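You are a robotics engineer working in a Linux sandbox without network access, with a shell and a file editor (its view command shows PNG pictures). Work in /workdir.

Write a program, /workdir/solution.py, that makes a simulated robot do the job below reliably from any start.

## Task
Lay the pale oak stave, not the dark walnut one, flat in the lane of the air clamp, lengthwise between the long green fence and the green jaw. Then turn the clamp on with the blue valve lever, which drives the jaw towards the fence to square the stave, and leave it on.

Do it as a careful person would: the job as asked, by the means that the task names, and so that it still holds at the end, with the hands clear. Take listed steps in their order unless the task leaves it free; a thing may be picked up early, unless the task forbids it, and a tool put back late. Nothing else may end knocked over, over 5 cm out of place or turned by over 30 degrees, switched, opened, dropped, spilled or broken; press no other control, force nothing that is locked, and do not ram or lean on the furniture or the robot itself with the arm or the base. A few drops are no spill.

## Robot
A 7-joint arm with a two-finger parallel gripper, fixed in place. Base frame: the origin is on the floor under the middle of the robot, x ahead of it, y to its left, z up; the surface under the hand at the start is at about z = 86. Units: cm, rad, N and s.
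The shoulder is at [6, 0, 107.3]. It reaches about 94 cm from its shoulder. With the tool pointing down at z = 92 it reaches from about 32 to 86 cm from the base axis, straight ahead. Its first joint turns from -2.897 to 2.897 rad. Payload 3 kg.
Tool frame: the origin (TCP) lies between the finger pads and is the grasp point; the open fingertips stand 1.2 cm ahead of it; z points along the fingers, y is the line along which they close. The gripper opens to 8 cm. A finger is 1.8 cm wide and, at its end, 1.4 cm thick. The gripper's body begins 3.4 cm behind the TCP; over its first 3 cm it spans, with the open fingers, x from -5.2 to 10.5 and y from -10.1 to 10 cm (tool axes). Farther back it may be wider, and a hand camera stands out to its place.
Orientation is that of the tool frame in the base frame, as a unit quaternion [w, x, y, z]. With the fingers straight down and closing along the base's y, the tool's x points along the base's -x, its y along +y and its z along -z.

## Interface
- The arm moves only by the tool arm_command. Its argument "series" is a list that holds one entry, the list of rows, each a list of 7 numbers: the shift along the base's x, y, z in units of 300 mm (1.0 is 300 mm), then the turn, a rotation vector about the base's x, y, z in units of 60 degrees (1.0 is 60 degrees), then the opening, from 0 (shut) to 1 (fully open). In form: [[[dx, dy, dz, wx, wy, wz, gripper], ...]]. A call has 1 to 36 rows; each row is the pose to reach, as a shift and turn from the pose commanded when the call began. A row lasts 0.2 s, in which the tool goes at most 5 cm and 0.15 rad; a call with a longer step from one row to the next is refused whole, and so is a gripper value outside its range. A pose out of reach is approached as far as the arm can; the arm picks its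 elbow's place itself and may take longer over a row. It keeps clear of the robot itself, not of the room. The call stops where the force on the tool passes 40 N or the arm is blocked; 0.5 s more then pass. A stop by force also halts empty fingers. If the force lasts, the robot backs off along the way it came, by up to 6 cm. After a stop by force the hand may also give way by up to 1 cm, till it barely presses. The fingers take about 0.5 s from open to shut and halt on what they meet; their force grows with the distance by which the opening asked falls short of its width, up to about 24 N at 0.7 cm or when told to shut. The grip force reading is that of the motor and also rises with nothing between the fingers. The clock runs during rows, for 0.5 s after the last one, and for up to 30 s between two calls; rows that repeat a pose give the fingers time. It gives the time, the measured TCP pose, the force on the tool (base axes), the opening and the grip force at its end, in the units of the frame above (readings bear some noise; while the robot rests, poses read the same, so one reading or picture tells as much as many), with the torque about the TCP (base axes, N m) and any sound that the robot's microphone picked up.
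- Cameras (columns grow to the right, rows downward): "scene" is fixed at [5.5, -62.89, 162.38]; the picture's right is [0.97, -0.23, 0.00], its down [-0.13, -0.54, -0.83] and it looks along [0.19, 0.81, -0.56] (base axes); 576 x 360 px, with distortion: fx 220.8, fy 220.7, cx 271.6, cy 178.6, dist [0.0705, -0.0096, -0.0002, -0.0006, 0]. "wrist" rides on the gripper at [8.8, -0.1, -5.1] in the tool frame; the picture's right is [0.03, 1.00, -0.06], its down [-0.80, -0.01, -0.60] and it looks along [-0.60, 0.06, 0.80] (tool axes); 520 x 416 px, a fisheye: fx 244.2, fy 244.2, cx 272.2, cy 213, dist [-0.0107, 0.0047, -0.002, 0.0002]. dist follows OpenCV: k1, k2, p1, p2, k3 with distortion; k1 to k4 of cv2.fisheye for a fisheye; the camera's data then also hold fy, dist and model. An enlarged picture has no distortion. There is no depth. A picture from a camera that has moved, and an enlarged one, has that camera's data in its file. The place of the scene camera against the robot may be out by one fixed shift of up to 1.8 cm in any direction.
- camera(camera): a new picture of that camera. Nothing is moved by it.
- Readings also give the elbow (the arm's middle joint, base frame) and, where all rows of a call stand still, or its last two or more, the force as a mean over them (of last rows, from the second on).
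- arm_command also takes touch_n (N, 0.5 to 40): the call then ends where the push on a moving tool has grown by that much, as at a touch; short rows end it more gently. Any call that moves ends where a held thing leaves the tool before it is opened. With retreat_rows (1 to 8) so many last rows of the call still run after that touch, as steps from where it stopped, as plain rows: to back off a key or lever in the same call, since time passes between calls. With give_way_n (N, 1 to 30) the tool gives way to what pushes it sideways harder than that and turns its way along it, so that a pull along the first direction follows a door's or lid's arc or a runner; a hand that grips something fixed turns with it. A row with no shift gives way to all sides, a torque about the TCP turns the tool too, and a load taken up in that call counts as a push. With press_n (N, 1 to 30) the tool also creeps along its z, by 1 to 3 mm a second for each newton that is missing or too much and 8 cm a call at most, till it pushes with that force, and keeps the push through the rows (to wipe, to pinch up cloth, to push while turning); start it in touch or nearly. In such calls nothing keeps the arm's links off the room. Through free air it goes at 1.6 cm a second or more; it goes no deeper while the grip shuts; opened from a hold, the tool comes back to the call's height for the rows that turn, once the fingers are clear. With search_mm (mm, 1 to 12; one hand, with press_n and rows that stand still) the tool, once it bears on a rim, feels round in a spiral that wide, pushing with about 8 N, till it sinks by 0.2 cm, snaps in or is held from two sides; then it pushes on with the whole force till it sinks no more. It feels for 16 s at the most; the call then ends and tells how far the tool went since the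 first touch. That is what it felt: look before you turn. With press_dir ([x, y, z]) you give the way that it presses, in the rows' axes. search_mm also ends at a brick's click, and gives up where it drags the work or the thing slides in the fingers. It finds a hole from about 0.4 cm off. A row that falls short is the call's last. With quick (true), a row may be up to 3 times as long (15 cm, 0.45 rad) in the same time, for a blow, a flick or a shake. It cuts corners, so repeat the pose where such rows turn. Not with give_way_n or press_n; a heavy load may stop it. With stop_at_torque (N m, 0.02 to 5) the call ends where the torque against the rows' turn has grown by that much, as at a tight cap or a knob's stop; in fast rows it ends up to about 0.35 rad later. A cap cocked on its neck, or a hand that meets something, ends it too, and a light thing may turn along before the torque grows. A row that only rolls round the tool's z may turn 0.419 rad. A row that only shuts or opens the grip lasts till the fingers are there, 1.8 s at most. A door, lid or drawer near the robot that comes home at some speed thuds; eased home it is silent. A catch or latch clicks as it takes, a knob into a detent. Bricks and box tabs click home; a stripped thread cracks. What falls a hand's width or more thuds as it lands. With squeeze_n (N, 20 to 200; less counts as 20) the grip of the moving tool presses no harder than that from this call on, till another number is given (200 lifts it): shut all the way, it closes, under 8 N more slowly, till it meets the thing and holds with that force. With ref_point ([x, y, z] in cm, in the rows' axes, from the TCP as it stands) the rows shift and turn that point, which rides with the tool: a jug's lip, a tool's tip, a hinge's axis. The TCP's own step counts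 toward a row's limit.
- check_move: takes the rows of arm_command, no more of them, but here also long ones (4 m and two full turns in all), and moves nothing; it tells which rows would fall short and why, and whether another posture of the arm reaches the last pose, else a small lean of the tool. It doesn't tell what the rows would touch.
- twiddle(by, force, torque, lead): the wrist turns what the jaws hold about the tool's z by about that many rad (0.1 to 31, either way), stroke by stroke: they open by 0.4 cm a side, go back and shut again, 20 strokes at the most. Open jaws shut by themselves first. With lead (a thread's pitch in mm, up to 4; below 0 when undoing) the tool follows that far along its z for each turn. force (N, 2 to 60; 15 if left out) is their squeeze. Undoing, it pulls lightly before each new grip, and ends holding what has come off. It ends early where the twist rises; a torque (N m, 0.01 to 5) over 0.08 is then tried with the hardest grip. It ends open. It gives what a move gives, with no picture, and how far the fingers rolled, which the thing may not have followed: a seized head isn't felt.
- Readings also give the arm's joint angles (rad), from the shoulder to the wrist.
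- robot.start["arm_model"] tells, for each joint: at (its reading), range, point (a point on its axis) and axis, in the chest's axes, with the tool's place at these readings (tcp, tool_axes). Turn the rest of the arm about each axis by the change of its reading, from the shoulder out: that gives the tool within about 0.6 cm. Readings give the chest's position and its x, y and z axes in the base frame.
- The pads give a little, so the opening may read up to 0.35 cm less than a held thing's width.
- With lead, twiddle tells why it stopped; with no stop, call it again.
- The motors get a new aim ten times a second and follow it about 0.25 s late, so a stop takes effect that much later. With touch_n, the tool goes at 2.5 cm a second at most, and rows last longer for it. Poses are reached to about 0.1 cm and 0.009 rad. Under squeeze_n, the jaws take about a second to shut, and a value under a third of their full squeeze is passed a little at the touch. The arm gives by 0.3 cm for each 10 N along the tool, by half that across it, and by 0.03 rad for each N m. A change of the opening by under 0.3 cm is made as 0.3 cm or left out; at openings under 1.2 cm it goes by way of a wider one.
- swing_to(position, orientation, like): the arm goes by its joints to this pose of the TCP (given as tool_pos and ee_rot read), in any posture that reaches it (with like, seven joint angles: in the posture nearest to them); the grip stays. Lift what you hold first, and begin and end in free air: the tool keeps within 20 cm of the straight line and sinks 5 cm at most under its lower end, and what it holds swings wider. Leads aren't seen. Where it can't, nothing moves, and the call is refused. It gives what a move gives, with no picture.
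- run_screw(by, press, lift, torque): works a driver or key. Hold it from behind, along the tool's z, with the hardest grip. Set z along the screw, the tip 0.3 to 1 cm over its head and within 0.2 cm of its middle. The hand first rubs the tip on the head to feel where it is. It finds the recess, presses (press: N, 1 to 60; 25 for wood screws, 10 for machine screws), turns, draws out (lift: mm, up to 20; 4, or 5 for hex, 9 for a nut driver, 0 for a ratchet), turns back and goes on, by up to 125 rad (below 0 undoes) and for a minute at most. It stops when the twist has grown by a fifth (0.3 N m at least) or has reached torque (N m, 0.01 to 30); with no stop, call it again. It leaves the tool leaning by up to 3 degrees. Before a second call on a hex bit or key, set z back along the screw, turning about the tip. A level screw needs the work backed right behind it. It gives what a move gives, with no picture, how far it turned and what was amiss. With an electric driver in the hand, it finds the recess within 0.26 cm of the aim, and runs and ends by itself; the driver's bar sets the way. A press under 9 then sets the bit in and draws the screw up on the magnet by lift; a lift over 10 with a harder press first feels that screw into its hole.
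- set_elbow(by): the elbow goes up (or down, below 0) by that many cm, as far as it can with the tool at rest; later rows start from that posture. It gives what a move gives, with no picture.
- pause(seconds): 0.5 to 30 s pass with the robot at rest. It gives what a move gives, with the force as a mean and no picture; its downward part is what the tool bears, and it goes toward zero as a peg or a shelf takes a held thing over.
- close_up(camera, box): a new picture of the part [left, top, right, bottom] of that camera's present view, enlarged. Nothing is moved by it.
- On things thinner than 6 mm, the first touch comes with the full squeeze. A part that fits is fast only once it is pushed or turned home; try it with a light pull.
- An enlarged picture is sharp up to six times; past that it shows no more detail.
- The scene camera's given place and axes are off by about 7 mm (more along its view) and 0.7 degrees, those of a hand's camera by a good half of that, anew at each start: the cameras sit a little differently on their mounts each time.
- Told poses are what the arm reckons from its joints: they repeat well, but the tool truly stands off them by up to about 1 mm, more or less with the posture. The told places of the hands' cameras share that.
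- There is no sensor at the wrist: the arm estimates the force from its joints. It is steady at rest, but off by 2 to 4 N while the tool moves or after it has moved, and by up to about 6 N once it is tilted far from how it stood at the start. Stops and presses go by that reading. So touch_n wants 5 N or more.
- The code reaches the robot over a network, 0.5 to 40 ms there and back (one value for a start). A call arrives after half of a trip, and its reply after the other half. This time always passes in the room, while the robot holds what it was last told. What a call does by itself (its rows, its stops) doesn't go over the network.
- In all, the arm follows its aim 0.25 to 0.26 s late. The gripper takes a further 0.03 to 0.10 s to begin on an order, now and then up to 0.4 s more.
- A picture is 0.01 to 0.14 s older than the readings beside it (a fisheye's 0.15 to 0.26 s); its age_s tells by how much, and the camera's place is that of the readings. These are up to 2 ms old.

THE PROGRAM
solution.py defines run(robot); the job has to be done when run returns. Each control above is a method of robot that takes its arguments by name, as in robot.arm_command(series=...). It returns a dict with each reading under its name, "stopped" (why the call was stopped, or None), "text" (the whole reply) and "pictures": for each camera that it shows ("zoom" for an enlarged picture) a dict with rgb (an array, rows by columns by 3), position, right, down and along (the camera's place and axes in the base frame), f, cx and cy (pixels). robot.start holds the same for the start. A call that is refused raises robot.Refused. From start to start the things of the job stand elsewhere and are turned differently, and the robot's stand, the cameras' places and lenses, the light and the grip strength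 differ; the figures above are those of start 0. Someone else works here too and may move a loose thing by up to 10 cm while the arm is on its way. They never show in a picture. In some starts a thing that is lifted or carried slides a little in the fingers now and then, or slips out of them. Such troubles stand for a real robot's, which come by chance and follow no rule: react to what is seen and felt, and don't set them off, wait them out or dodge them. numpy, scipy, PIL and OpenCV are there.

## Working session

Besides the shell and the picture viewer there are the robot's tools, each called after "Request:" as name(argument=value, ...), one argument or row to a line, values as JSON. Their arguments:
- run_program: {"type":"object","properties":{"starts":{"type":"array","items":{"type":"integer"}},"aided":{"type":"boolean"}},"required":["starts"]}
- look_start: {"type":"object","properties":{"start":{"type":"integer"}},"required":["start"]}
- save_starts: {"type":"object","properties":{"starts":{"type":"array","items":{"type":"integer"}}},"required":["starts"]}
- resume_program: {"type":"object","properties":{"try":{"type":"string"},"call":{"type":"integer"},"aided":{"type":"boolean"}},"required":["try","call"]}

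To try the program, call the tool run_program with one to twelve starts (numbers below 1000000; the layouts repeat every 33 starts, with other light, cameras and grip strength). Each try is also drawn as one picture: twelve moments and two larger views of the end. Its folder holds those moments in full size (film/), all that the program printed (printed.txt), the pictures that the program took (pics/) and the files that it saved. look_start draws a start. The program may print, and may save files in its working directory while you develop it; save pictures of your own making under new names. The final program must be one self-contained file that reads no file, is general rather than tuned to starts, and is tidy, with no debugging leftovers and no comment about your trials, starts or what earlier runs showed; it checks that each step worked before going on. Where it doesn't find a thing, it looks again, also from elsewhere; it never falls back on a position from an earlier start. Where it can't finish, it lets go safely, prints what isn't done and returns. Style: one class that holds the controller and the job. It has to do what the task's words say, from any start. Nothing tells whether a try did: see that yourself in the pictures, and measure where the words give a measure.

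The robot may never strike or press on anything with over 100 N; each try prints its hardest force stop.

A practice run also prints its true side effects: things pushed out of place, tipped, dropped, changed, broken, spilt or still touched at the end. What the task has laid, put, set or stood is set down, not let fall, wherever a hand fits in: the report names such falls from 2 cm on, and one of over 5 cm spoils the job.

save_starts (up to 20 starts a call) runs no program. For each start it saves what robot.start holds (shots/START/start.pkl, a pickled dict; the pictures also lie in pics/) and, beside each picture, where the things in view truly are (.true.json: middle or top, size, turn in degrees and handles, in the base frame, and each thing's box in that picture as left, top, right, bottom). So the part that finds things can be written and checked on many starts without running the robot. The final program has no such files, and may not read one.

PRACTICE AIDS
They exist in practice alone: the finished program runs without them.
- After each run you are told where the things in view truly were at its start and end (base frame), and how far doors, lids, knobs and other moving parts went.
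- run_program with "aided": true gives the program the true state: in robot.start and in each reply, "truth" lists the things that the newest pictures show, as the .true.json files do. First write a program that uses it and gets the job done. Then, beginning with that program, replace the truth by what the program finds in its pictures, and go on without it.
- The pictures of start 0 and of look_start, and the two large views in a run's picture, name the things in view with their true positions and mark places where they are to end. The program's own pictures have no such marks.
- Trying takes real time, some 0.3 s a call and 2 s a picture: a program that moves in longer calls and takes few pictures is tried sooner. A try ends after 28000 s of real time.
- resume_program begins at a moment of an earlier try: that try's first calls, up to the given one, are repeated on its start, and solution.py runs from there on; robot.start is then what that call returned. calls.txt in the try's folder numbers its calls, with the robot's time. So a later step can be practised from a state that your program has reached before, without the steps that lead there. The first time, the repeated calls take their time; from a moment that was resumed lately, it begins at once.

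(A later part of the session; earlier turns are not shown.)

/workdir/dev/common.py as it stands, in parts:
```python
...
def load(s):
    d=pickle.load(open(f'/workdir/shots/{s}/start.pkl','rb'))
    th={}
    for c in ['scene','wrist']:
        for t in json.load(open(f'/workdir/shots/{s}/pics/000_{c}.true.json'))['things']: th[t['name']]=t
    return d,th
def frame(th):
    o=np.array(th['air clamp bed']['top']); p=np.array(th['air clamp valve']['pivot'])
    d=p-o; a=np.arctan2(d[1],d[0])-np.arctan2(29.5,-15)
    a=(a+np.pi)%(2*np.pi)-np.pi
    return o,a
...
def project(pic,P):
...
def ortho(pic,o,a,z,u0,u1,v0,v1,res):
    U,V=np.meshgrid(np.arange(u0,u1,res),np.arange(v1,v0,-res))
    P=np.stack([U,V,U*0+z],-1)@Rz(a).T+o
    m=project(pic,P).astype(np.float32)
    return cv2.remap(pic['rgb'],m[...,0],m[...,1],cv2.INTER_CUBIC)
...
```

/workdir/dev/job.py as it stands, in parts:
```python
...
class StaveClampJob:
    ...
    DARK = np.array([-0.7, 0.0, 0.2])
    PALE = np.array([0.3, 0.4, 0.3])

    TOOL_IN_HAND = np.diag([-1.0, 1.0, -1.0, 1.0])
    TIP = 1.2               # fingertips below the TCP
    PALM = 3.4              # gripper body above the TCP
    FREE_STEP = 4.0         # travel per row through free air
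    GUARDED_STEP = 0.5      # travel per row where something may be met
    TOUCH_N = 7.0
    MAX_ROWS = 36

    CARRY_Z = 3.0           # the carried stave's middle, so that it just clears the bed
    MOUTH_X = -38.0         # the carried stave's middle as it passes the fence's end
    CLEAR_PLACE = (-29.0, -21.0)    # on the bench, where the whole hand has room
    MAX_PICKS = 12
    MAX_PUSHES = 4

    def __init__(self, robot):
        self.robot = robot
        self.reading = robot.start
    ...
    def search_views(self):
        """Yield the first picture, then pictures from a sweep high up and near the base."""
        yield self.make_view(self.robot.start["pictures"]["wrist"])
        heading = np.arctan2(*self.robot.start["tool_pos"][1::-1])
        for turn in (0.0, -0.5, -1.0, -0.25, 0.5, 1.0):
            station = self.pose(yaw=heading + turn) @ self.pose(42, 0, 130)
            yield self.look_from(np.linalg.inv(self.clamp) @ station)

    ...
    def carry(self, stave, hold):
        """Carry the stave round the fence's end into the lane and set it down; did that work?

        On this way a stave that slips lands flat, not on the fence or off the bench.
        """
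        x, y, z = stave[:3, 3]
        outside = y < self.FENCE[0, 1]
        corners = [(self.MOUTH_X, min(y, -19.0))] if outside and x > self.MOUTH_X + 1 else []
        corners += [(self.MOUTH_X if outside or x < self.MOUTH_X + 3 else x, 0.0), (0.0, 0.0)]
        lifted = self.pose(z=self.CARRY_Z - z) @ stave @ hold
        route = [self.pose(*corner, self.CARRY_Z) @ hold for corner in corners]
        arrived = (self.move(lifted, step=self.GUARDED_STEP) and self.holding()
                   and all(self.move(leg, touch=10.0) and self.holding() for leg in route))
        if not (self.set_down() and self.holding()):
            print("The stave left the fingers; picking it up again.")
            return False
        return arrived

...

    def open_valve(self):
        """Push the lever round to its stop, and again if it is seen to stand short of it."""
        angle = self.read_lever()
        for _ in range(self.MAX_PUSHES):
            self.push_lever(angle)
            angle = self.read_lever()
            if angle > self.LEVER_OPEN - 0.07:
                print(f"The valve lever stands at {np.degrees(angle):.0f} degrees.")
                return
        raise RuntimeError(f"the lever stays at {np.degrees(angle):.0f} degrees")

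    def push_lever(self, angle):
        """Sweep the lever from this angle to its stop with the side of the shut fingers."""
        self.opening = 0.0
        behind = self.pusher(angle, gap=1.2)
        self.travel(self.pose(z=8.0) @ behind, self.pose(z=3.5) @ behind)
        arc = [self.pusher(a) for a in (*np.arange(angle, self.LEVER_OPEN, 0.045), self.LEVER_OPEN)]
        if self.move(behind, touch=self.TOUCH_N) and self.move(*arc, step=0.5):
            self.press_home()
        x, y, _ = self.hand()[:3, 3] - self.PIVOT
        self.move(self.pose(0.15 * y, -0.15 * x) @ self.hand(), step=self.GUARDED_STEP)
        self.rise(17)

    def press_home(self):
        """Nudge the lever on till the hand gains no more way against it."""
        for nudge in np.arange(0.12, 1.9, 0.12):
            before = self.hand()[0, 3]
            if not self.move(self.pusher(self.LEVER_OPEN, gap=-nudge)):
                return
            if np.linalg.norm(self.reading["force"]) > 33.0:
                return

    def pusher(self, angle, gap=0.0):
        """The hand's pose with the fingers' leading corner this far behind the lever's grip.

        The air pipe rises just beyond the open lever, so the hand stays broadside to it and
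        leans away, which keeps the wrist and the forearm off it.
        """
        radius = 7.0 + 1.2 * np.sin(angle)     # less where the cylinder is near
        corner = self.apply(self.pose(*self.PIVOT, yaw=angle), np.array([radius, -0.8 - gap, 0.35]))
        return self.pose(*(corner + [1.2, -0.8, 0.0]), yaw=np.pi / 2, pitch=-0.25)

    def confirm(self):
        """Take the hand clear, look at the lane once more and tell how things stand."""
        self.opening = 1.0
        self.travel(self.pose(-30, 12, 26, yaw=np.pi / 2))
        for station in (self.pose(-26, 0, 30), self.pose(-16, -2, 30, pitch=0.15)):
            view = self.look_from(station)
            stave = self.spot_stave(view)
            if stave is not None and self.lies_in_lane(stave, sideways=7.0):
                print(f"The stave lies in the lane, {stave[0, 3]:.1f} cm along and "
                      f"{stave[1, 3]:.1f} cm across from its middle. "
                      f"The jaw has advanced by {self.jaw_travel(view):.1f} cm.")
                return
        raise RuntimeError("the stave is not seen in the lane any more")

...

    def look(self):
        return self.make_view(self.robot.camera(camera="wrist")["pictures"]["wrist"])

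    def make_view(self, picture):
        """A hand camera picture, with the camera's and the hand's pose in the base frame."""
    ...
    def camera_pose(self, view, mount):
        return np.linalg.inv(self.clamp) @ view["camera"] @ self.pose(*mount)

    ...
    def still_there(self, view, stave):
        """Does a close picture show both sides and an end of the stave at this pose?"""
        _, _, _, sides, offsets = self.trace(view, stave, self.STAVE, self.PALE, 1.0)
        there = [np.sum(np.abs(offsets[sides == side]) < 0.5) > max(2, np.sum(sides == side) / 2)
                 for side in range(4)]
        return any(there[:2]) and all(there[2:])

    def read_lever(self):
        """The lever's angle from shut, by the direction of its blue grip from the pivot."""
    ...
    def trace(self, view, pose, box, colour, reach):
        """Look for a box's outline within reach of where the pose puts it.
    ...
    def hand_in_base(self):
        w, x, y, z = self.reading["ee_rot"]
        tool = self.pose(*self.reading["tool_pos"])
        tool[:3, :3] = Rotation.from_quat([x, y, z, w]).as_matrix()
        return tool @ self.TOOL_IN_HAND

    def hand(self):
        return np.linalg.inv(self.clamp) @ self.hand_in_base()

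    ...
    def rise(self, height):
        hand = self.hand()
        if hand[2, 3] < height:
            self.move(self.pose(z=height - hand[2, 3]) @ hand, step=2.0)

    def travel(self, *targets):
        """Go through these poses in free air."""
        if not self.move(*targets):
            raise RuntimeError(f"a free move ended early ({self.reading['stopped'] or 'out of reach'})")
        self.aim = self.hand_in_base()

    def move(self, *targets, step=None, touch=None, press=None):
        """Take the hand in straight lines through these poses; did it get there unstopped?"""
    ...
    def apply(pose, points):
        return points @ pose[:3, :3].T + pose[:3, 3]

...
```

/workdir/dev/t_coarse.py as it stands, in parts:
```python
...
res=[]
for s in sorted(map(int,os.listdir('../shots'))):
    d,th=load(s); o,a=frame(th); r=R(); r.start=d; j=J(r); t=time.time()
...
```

```bash
cd /workdir && cat > dev/off.py <<'EOF'
import sys,pickle,glob,re,os,importlib
sys.path.insert(0,'/workdir/dev')
from common import *
import job
J=job.StaveClampJob
np.set_printoptions(precision=2,suppress=True,linewidth=200)
def getview(run,n):
    d=pickle.load(open(f'{run}/view{n:02d}.pkl','rb')); v=d['view']
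    v['image']=cv2.GaussianBlur(np.asarray(v['rgb'],np.float32),(0,0),0.7)
    j=J.__new__(J); j.clamp=d['clamp']; j.mount=d['mount']
    return j,v
def pix(j,v,P):
    cam=j.camera_pose(v,j.mount); p=dict(v,position=cam[:3,3],right=cam[:3,0],down=cam[:3,1],along=cam[:3,2],model='fisheye')
    return project(p,P)
def draw(j,v,items,S=2):
    im=cv2.resize(v['rgb'][...,::-1],None,fx=S,fy=S,interpolation=cv2.INTER_CUBIC).copy()
    cam=j.camera_pose(v,j.mount)
    for pose,box,col,reach in items:
        pts,e,rays,sides,off=j.trace(v,pose,box,col,reach)
        if not len(pts): continue
        for a,b,o in zip(pix(j,v,j.apply(pose,pts)),pix(j,v,j.apply(cam,rays*10)),off):
            cv2.circle(im,tuple(((a+.5)*S-.5).round().astype(int).tolist()),1,(0,255,0),-1)
            if np.isfinite(o): cv2.circle(im,tuple(((b+.5)*S-.5).round().astype(int).tolist()),1,(0,0,255),-1)
    return im
EOF
grep -H "align \[0. 0\|align_clamp\|feel" runs/01[123]_start28/log.txt | cut -c1-220
python3 - <<'EOF'
import sys; sys.path.insert(0,'dev')
from off import *
r='runs/013_start28'
j,v=getview(r,6); st=J.pose(-14.08,-23.56,-.5,np.radians(-2.9))
t=j.trace(v,st,J.STAVE,J.PALE,1.0); print(t[3],t[4])
ims=[draw(j,v,[(st,J.STAVE,J.PALE,1.0)])]
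for n in (1,2,3):
    _,v=getview(r,n); ims.append(draw(j,v,[(np.eye(4),J.FENCE,J.GREEN,.4),(np.eye(4),J.JAW,J.GREEN,.4),(np.eye(4),J.PLATE,J.DARK,.4)]))
cv2.imwrite('/tmp/m.png',np.vstack([np.hstack(ims[:2]),np.hstack(ims[2:])]))
d,th=load(28); print(frame(th)[0],np.degrees(frame(th)[1]),th['air clamp bed'])
EOF
```

```text
runs/011_start28/log.txt:[4.4]   align [0. 0. 0. 0. 0. 0.] -> [ 0.379 -0.612  0.746  0.012  0.     0.   ] [1. 1. 1. 1.] [ 0.01  -0.031  0.061 -0.001 -0.004  0.004]
runs/011_start28/log.txt:[4.4] align_clamp => True clamp (58.38 47.60 88.75 | 48.2 0.0 0.0)
runs/011_start28/log.txt:[11.8]   align [0. 0. 0. 0. 0. 0.] -> [ 0.397  0.486 -0.497  0.004  0.     0.   ] [1.   0.96 1.   0.97] [ 0.26   0.024  0.823 -0.005 -0.     0.001]
runs/011_start28/log.txt:[11.8] align_clamp => True clamp (58.28 48.22 88.25 | 48.4 0.0 0.0)
runs/011_start28/log.txt:[23.1] feel_bed => None clamp (58.28 48.22 88.24 | 48.4 0.0 0.0)
runs/011_start28/log.txt:[23.1]   align [0. 0. 0. 0. 0. 0.] -> [0.003 0.002 0.    0.    0.    0.   ] [1.   0.95 1.   0.97] [ 0.255  0.019  0.832 -0.005  0.     0.001]
runs/011_start28/log.txt:[23.1] align_clamp => True clamp (58.29 48.23 88.24 | 48.4 0.0 0.0)
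runs/012_start28/log.txt:[4.4]   align [0. 0. 0. 0. 0. 0.] -> [ 0.379 -0.612  0.746  0.012  0.     0.   ] [1. 1. 1. 1.] [ 0.01  -0.031  0.061 -0.001 -0.004  0.004]
runs/012_start28/log.txt:[4.4] align_clamp => True clamp (58.38 47.60 88.75 | 48.2 0.0 0.0)
runs/012_start28/log.txt:[11.8]   align [0. 0. 0. 0. 0. 0.] -> [ 0.397  0.486 -0.497  0.004  0.     0.   ] [1.   0.96 1.   0.97] [ 0.26   0.024  0.823 -0.005 -0.     0.001]
runs/012_start28/log.txt:[11.8] align_clamp => True clamp (58.28 48.22 88.25 | 48.4 0.0 0.0)
runs/012_start28/log.txt:[23.3] feel_bed => None clamp (58.28 48.22 88.23 | 48.4 0.0 0.0)
runs/012_start28/log.txt:[23.3]   align [0. 0. 0. 0. 0. 0.] -> [ 0.002 -0.001  0.     0.     0.     0.   ] [1.   0.95 1.   0.98] [ 0.253  0.014  0.838 -0.005  0.     0.001]
runs/012_start28/log.txt:[23.3] align_clamp => True clamp (58.29 48.22 88.23 | 48.4 0.0 0.0)
runs/013_start28/log.txt:[4.4]   align [0. 0. 0. 0. 0. 0.] -> [ 0.367 -0.62   0.775  0.012  0.     0.   ] [1. 1. 1. 1.] [ 0.011 -0.032  0.063 -0.002 -0.006  0.004]
runs/013_start28/log.txt:[4.4] align_clamp => True clamp (58.38 47.59 88.77 | 48.2 0.0 0.0)
runs/013_start28/log.txt:[11.8]   align [0. 0. 0. 0. 0. 0.] -> [ 0.362  0.398 -0.568 -0.002  0.     0.   ] [1.   0.96 1.   0.97] [ 0.318 -0.015  0.843 -0.001 -0.004  0.001]
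runs/013_start28/log.txt:[11.8] align_clamp => True clamp (58.32 48.12 88.21 | 48.1 0.0 0.0)
runs/013_start28/log.txt:[23.4] feel_bed => None clamp (58.32 48.12 88.22 | 48.1 0.0 0.0)
runs/013_start28/log.txt:[23.4]   align [0. 0. 0. 0. 0. 0.] -> [-0.001  0.002  0.     0.     0.     0.   ] [1.   0.95 1.   0.97] [ 0.316 -0.002  0.826 -0.001 -0.003  0.001]
runs/013_start28/log.txt:[23.4] align_clamp => True clamp (58.32 48.12 88.22 | 48.1 0.0 0.0)
[1 1 1 1 1 1 1 1 1 2 2 2 2 2 2 2 2 2 2 2 2 2 2 2 2 2 2 2 2 2 2 2 2 2 2 3 3 3 3 3 3 3 3 3 3 3 3 3 3 3 3 3 3 3 3 3 3 3 3 3 3] [ 0.44  0.48  0.56  0.52  0.56  0.56  0.56  0.56  0.56 -0.04 -0.04  0.   -0.04  0.    0.   -0.04 -0.04  0.    0.    0.04  0.04 -0.04  0.04  0.04  0.04  0.04  0.04  0.04  0.04  0.08  0.04  0.04  0.08
  0.08  0.08  0.16  0.16  0.16  0.16  0.12  0.12  0.12  0.12  0.08  0.12  0.12  0.12  0.12  0.12  0.12  0.12  0.12  0.12  0.12  0.08  0.08  0.08  0.04  0.08  0.12  0.08]
[58.1 48.4 88.2] 48.8856530134583 {'name': 'air clamp bed', 'top': [58.1, 48.4, 88.2], 'size': [40.0, 18.0], 'yaw': 49.0}
```

View /tmp/m.png

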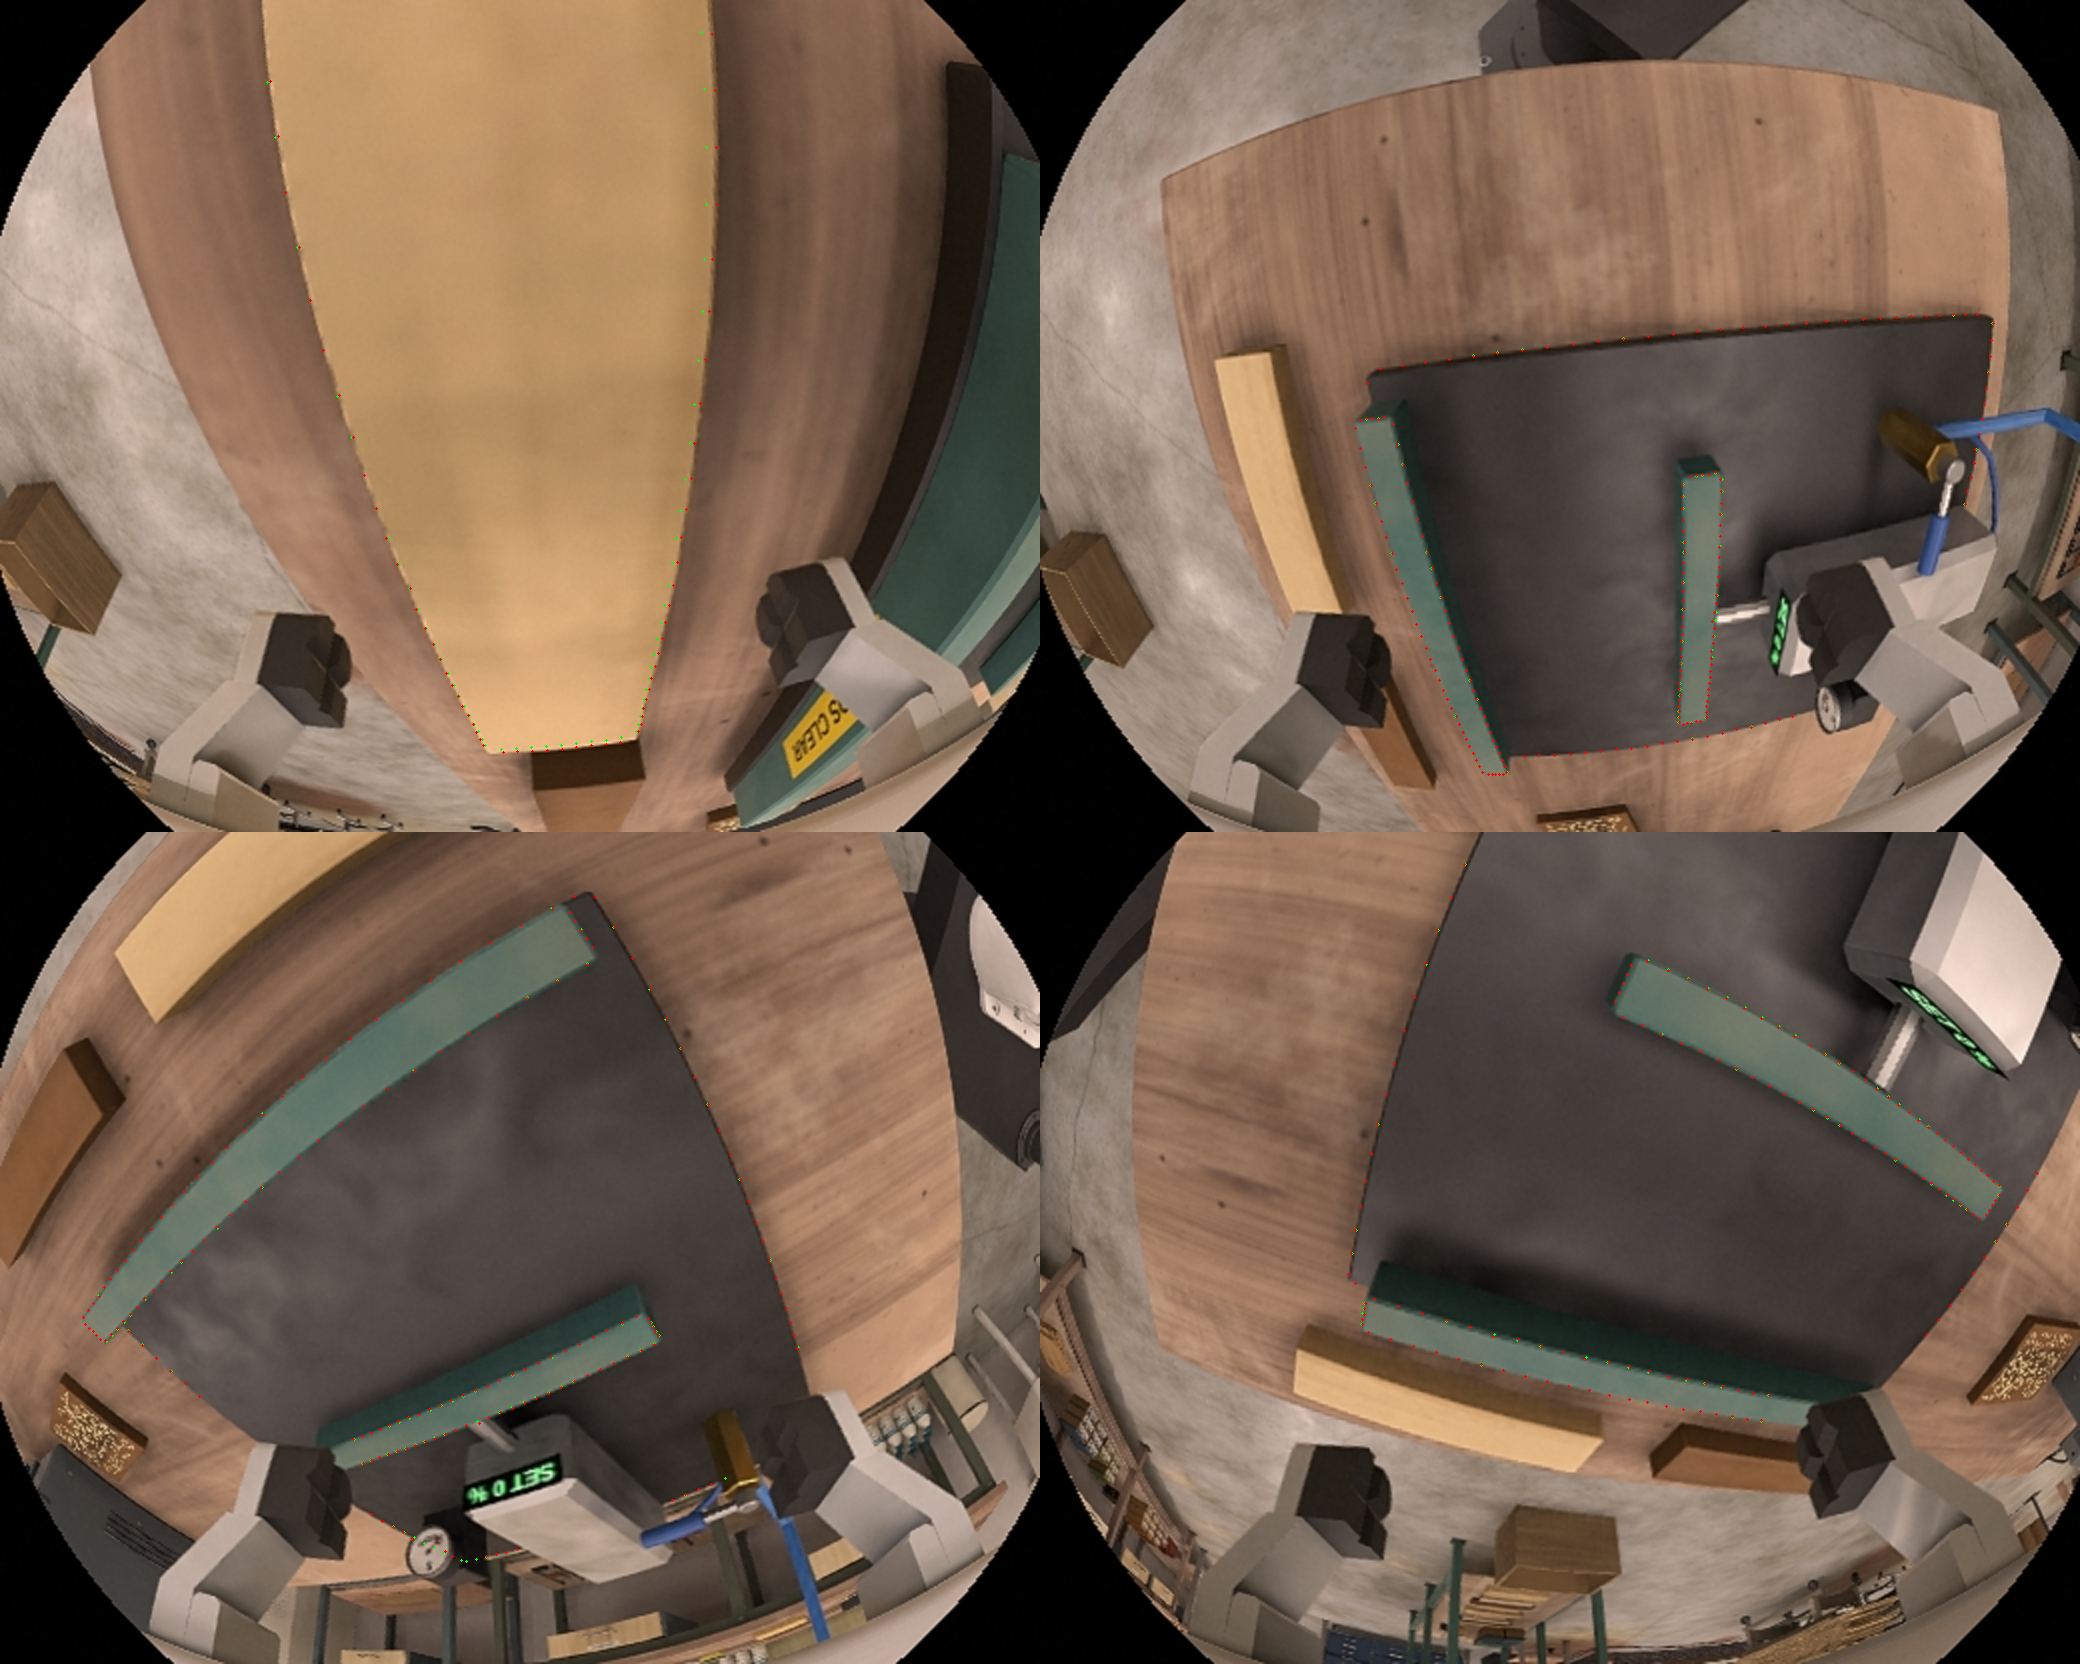

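```bash
cd /workdir && grep -n "98\.\|101\.\|103\." runs/013_start4/calls.txt; python3 - <<'EOF'
import pickle
m,c,J=pickle.load(open('runs/013_start4/joints.pkl','rb'))
s=open('dev/job.py').read()
s+=f'''
def run(robot):
    j=StaveClampJob(robot); j.clamp=np.array({J[-1][2].tolist()}); j.opening=0.0
    def show(n): print(n, j.reading["t"], np.round(j.reading["joint angles"],2), np.round(j.apply(np.linalg.inv(j.clamp),np.array(j.reading["elbow"])),1), np.round(j.hand()[:3,3],1), j.reading["stopped"])
    show("s")
    j.travel(j.pose(z=8)@j.pusher(0,1.2)); show("over")
    for k in range(2):
        j.reading=robot.set_elbow(by=20); show("elbow"); print(j.reading["text"][:150])
    j.aim=j.hand_in_base()
    j.travel(j.pose(z=8)@j.pusher(1.3)); show("sweep")
    j.travel(j.pose(-12,10,22,np.pi/2)); show("away")
    q=list(j.reading["joint angles"]); q[0]+=q[2]-0.7; q[2]=0.7
    j.reading=robot.swing_to(position=list(j.reading["tool_pos"]),orientation=list(j.reading["ee_rot"]),like=q); show("swing"); print(j.reading["text"][:150])
    j.aim=j.hand_in_base()
    j.travel(j.pose(z=8)@j.pusher(0,1.2)); show("over")
    j.travel(j.pose(z=8)@j.pusher(1.3)); show("sweep")
'''
open('solution.py','w').write(s)
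EOF
```

```text
40:40 101.2 s arm_command
41:41 101.2 s camera
42:42 103.1 s arm_command
```

Request:
resume_program(
  try="013_start4",
  call=40,
)

```text
start 4: the program ran to its end; ended at 114 s after 8 calls; force stops 0; side effects: none; picture: runs/014_start4/film.png
truly, at the start (base frame, cm): oak stave middle [68.8, 14.6, 88.4], turned 47.0 degrees; air clamp bed top [65.7, 40.7, 88.9], turned 43.0 degrees; air clamp valve middle [37.7, 54.8, 97.9], turned to 0.0 degrees (shut 0.0, open 90.0)
truly, at the end (base frame, cm): oak stave middle [65.7, 40.7, 90.4], turned 43.0 degrees; air clamp bed top [65.7, 40.7, 88.9], turned 43.0 degrees; air clamp valve middle [37.7, 54.8, 97.9], turned to 0.0 degrees (shut 0.0, open 90.0); air clamp jaw middle [58.1, 48.7, 90.8], slid to 0.0 (shut 0.0, open 11.0)
truly, parts that move: air clamp valve turns from 0 (shut) to 90 (open) degrees: 0 at the start, 0 to 0 on the way, 0 at the end; air clamp jaw slides from 0 (shut) to 110 (open) mm: 0 at the start, 0 to 0 on the way, 0 at the end; stave tenons drawer slides from 0 (shut) to 408 (open) mm: 0 at the start, 0 to 0 on the way, 0 at the end
s 101.2 [ 2.12 -0.17 -1.02  2.09 -0.17  1.14 -1.16] [-64.6   9.2  50.3] [-21.   27.1  21. ] None
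over 102.7 [ 1.67  0.5  -0.92  1.62  0.68  1.26 -1.74] [-54.2  23.1  43.7] [-6.7 26.7 17.3] None
elbow 104.1 [ 1.32  0.37 -0.47  1.64  0.45  1.17 -1.62] [-53.8  18.4  45.1] [-6.7 26.7 17.3] None
t: 104.1
tool_pos: [42.6, 55.26, 106.26]
ee_rot: [-0.047, 0.91, -0.394, -0.117]
force: [-0.3, -0.5, -0.1]
torque: [0.06, 0.03, -0.23]
finger_gap: 0.0

elbow 104.9 [ 1.32  0.37 -0.47  1.64  0.45  1.17 -1.62] [-53.8  18.4  45.1] [-6.7 26.7 17.3] None
t: 104.9
tool_pos: [42.59, 55.27, 106.26]
ee_rot: [-0.047, 0.91, -0.394, -0.117]
force: [-0.4, -0.4, -0.1]
torque: [0.06, 0.02, -0.24]
finger_gap: 0.0
sweep 106.3 [ 1.44  0.3  -0.39  1.74  0.4   1.08 -1.44] [-56.3  19.8  46.3] [-10.8  36.4  17.3] None
away 108.4 [ 1.23  0.13 -0.53  1.83  0.07  1.2  -1.66] [-59.6  13.   48.9] [-12.    9.9  22. ] None
swing 111.0 [ 0.18  0.13  0.58  1.83 -0.07  1.2  -1.56] [-59.7   9.5  48.7] [-12.    9.8  22. ] None
t: 111.0
tool_pos: [50.35, 39.38, 110.93]
ee_rot: [-0.002, 0.92, -0.392, 0.0]
force: [0.3, -0.4, -1.4]
torque: [0.07, 0.13, -0.13]
finger_gap: 0.0
fin
over 112.8 [ 0.36  0.41  0.66  1.66  0.    1.1  -1.35] [-52.3   9.3  44.8] [-6.8 26.8 17.4] None
sweep 114.1 [ 0.46  0.35  0.71  1.75 -0.    1.03 -1.2 ] [-53.6  11.9  45.9] [-10.9  36.3  17.3] None
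```

```bash
cd /workdir && python3 - <<'EOF'
s=open('dev/job.py').read()
a=s.index("    def open_valve(self):"); b=s.index("    def confirm(self):")
s=s[:a]+'''    def open_valve(self):
        """Push the lever round to its stop, and again if it is seen to stand short of it."""
        self.tuck_elbow()
        angle = self.read_lever()
        for _ in range(self.MAX_PUSHES):
            self.push_lever(angle)
            angle = self.read_lever()
            if angle > self.LEVER_OPEN - 0.08:
                print(f"The valve lever stands at {np.degrees(angle):.0f} degrees.")
                return
        raise RuntimeError(f"the lever stays at {np.degrees(angle):.0f} degrees")

    def tuck_elbow(self):
        """Roll the upper arm, in free air, so that the elbow keeps to the side away from the air pipe."""
        self.travel(self.pose(-16, 6, 24, yaw=np.pi / 2))
        joints = list(self.reading["joint angles"])
        joints[0], joints[2] = joints[0] + joints[2] - self.ELBOW_ROLL, self.ELBOW_ROLL
        self.reading = self.robot.swing_to(position=list(self.reading["tool_pos"]),
                                           orientation=list(self.reading["ee_rot"]), like=joints)
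        self.aim = self.hand_in_base()
        if self.reading["stopped"]:
            raise RuntimeError(f"the elbow's swing ended early ({self.reading['stopped']})")

    def push_lever(self, angle):
        """Sweep the lever from this angle to its stop with the side of the shut fingers."""
        self.opening = 0.0
        behind = self.pusher(angle, gap=1.2)
        self.travel(self.pose(z=8.0) @ behind, self.pose(z=3.5) @ behind)
        arc = [self.pusher(a) for a in (*np.arange(angle, self.LEVER_OPEN, 0.055), self.LEVER_OPEN)]
        if self.move(behind, touch=self.TOUCH_N) and self.move(*arc, step=self.GUARDED_STEP):
            self.press_home()
        x, y, _ = self.hand()[:3, 3] - self.PIVOT
        self.move(self.pose(0.15 * y, -0.15 * x) @ self.hand(), step=self.GUARDED_STEP)
        self.rise(17)

    def press_home(self):
        """Nudge the lever on till the hand gains no more way against it."""
        for nudge in np.arange(0.2, 2.1, 0.2):
            before = self.hand()[0, 3]
            if (not self.move(self.pusher(self.LEVER_OPEN, gap=-nudge)) or before - self.hand()[0, 3] < 0.06
                    or np.linalg.norm(self.reading["force"]) > self.LEVER_N):
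                return

    def pusher(self, angle, gap=0.0):
        """The hand's pose with the fingers' leading corner this far behind the lever's grip.

        The air pipe rises just beyond the open lever, so the hand stays broadside to it and
        leans away, which keeps the wrist and the forearm off it.
        """
        corner = self.apply(self.pose(*self.PIVOT, yaw=angle), np.array([7.2, -0.8 - gap, 0.35]))
        return self.pose(*(corner + [1.2, -0.8, 0.0]), yaw=np.pi / 2, pitch=-0.25)

'''+s[b:]
s=s.replace('''    TOUCH_N = 7.0
''','''    TOUCH_N = 7.0
    LEVER_N = 32.0          # no further nudge at the lever beyond this push
    ELBOW_ROLL = 0.7        # the third joint's angle for work at the valve
''')
s=s.replace('''    def look(self):
''','''    def look(self):
        """Take a picture once the arm has settled, since pictures lag behind the readings."""
        self.reading = self.robot.pause(seconds=0.5)
''')
s=s.replace('''self.STAVE, self.PALE, 1.0)
        there = [np.sum(np.abs(offsets[sides == side]) < 0.5) > max(2, np.sum(sides == side) / 2)
                 for side in range(4)]''','''self.STAVE, self.PALE, 1.5)
        there = [np.sum(np.abs(offsets[sides == side]) < play) > max(2, np.sum(sides == side) / 2)
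                 for side, play in enumerate((1.1, 1.1, 0.6, 0.6))]''')
s=s.replace('''        corners = [(self.MOUTH_X, min(y, -19.0))] if outside and x > self.MOUTH_X + 1 else []
        corners += [(self.MOUTH_X if outside or x < self.MOUTH_X + 3 else x, 0.0), (0.0, 0.0)]
''','''        corners = [(self.MOUTH_X, min(y, -19.0))] if outside and x > self.MOUTH_X + 1 else []
        corners += [(self.MOUTH_X, -5.0)] if outside else []
        corners += [(self.MOUTH_X + 6 if outside else max(x, self.MOUTH_X + 6), 0.0), (0.0, 0.0)]
''')
open('dev/job.py','w').write(s)
EOF
cat dev/job.py dev/wrap.py > solution.py
cd dev; cat > t_col.py <<'EOF'
from common import *
import os
np.set_printoptions(precision=2,suppress=True,linewidth=200)
tiles=[]
for s in sorted(map(int,os.listdir('../shots'))):
    d,th=load(s); o,a=frame(th)
    im=ortho(d['pictures']['wrist'],o,a,1,-42,36,-34,14,0.4); im=np.ascontiguousarray(im); cv2.putText(im,str(s),(2,12),0,.45,(255,255,0)); tiles.append(im)
while len(tiles)%7: tiles.append(tiles[0]*0)
cv2.imwrite('/tmp/m.png',np.vstack([np.hstack(tiles[i:i+7]) for i in range(0,len(tiles),7)])[...,::-1])
EOF
python3 t_col.py
```

```text
(no output)
```

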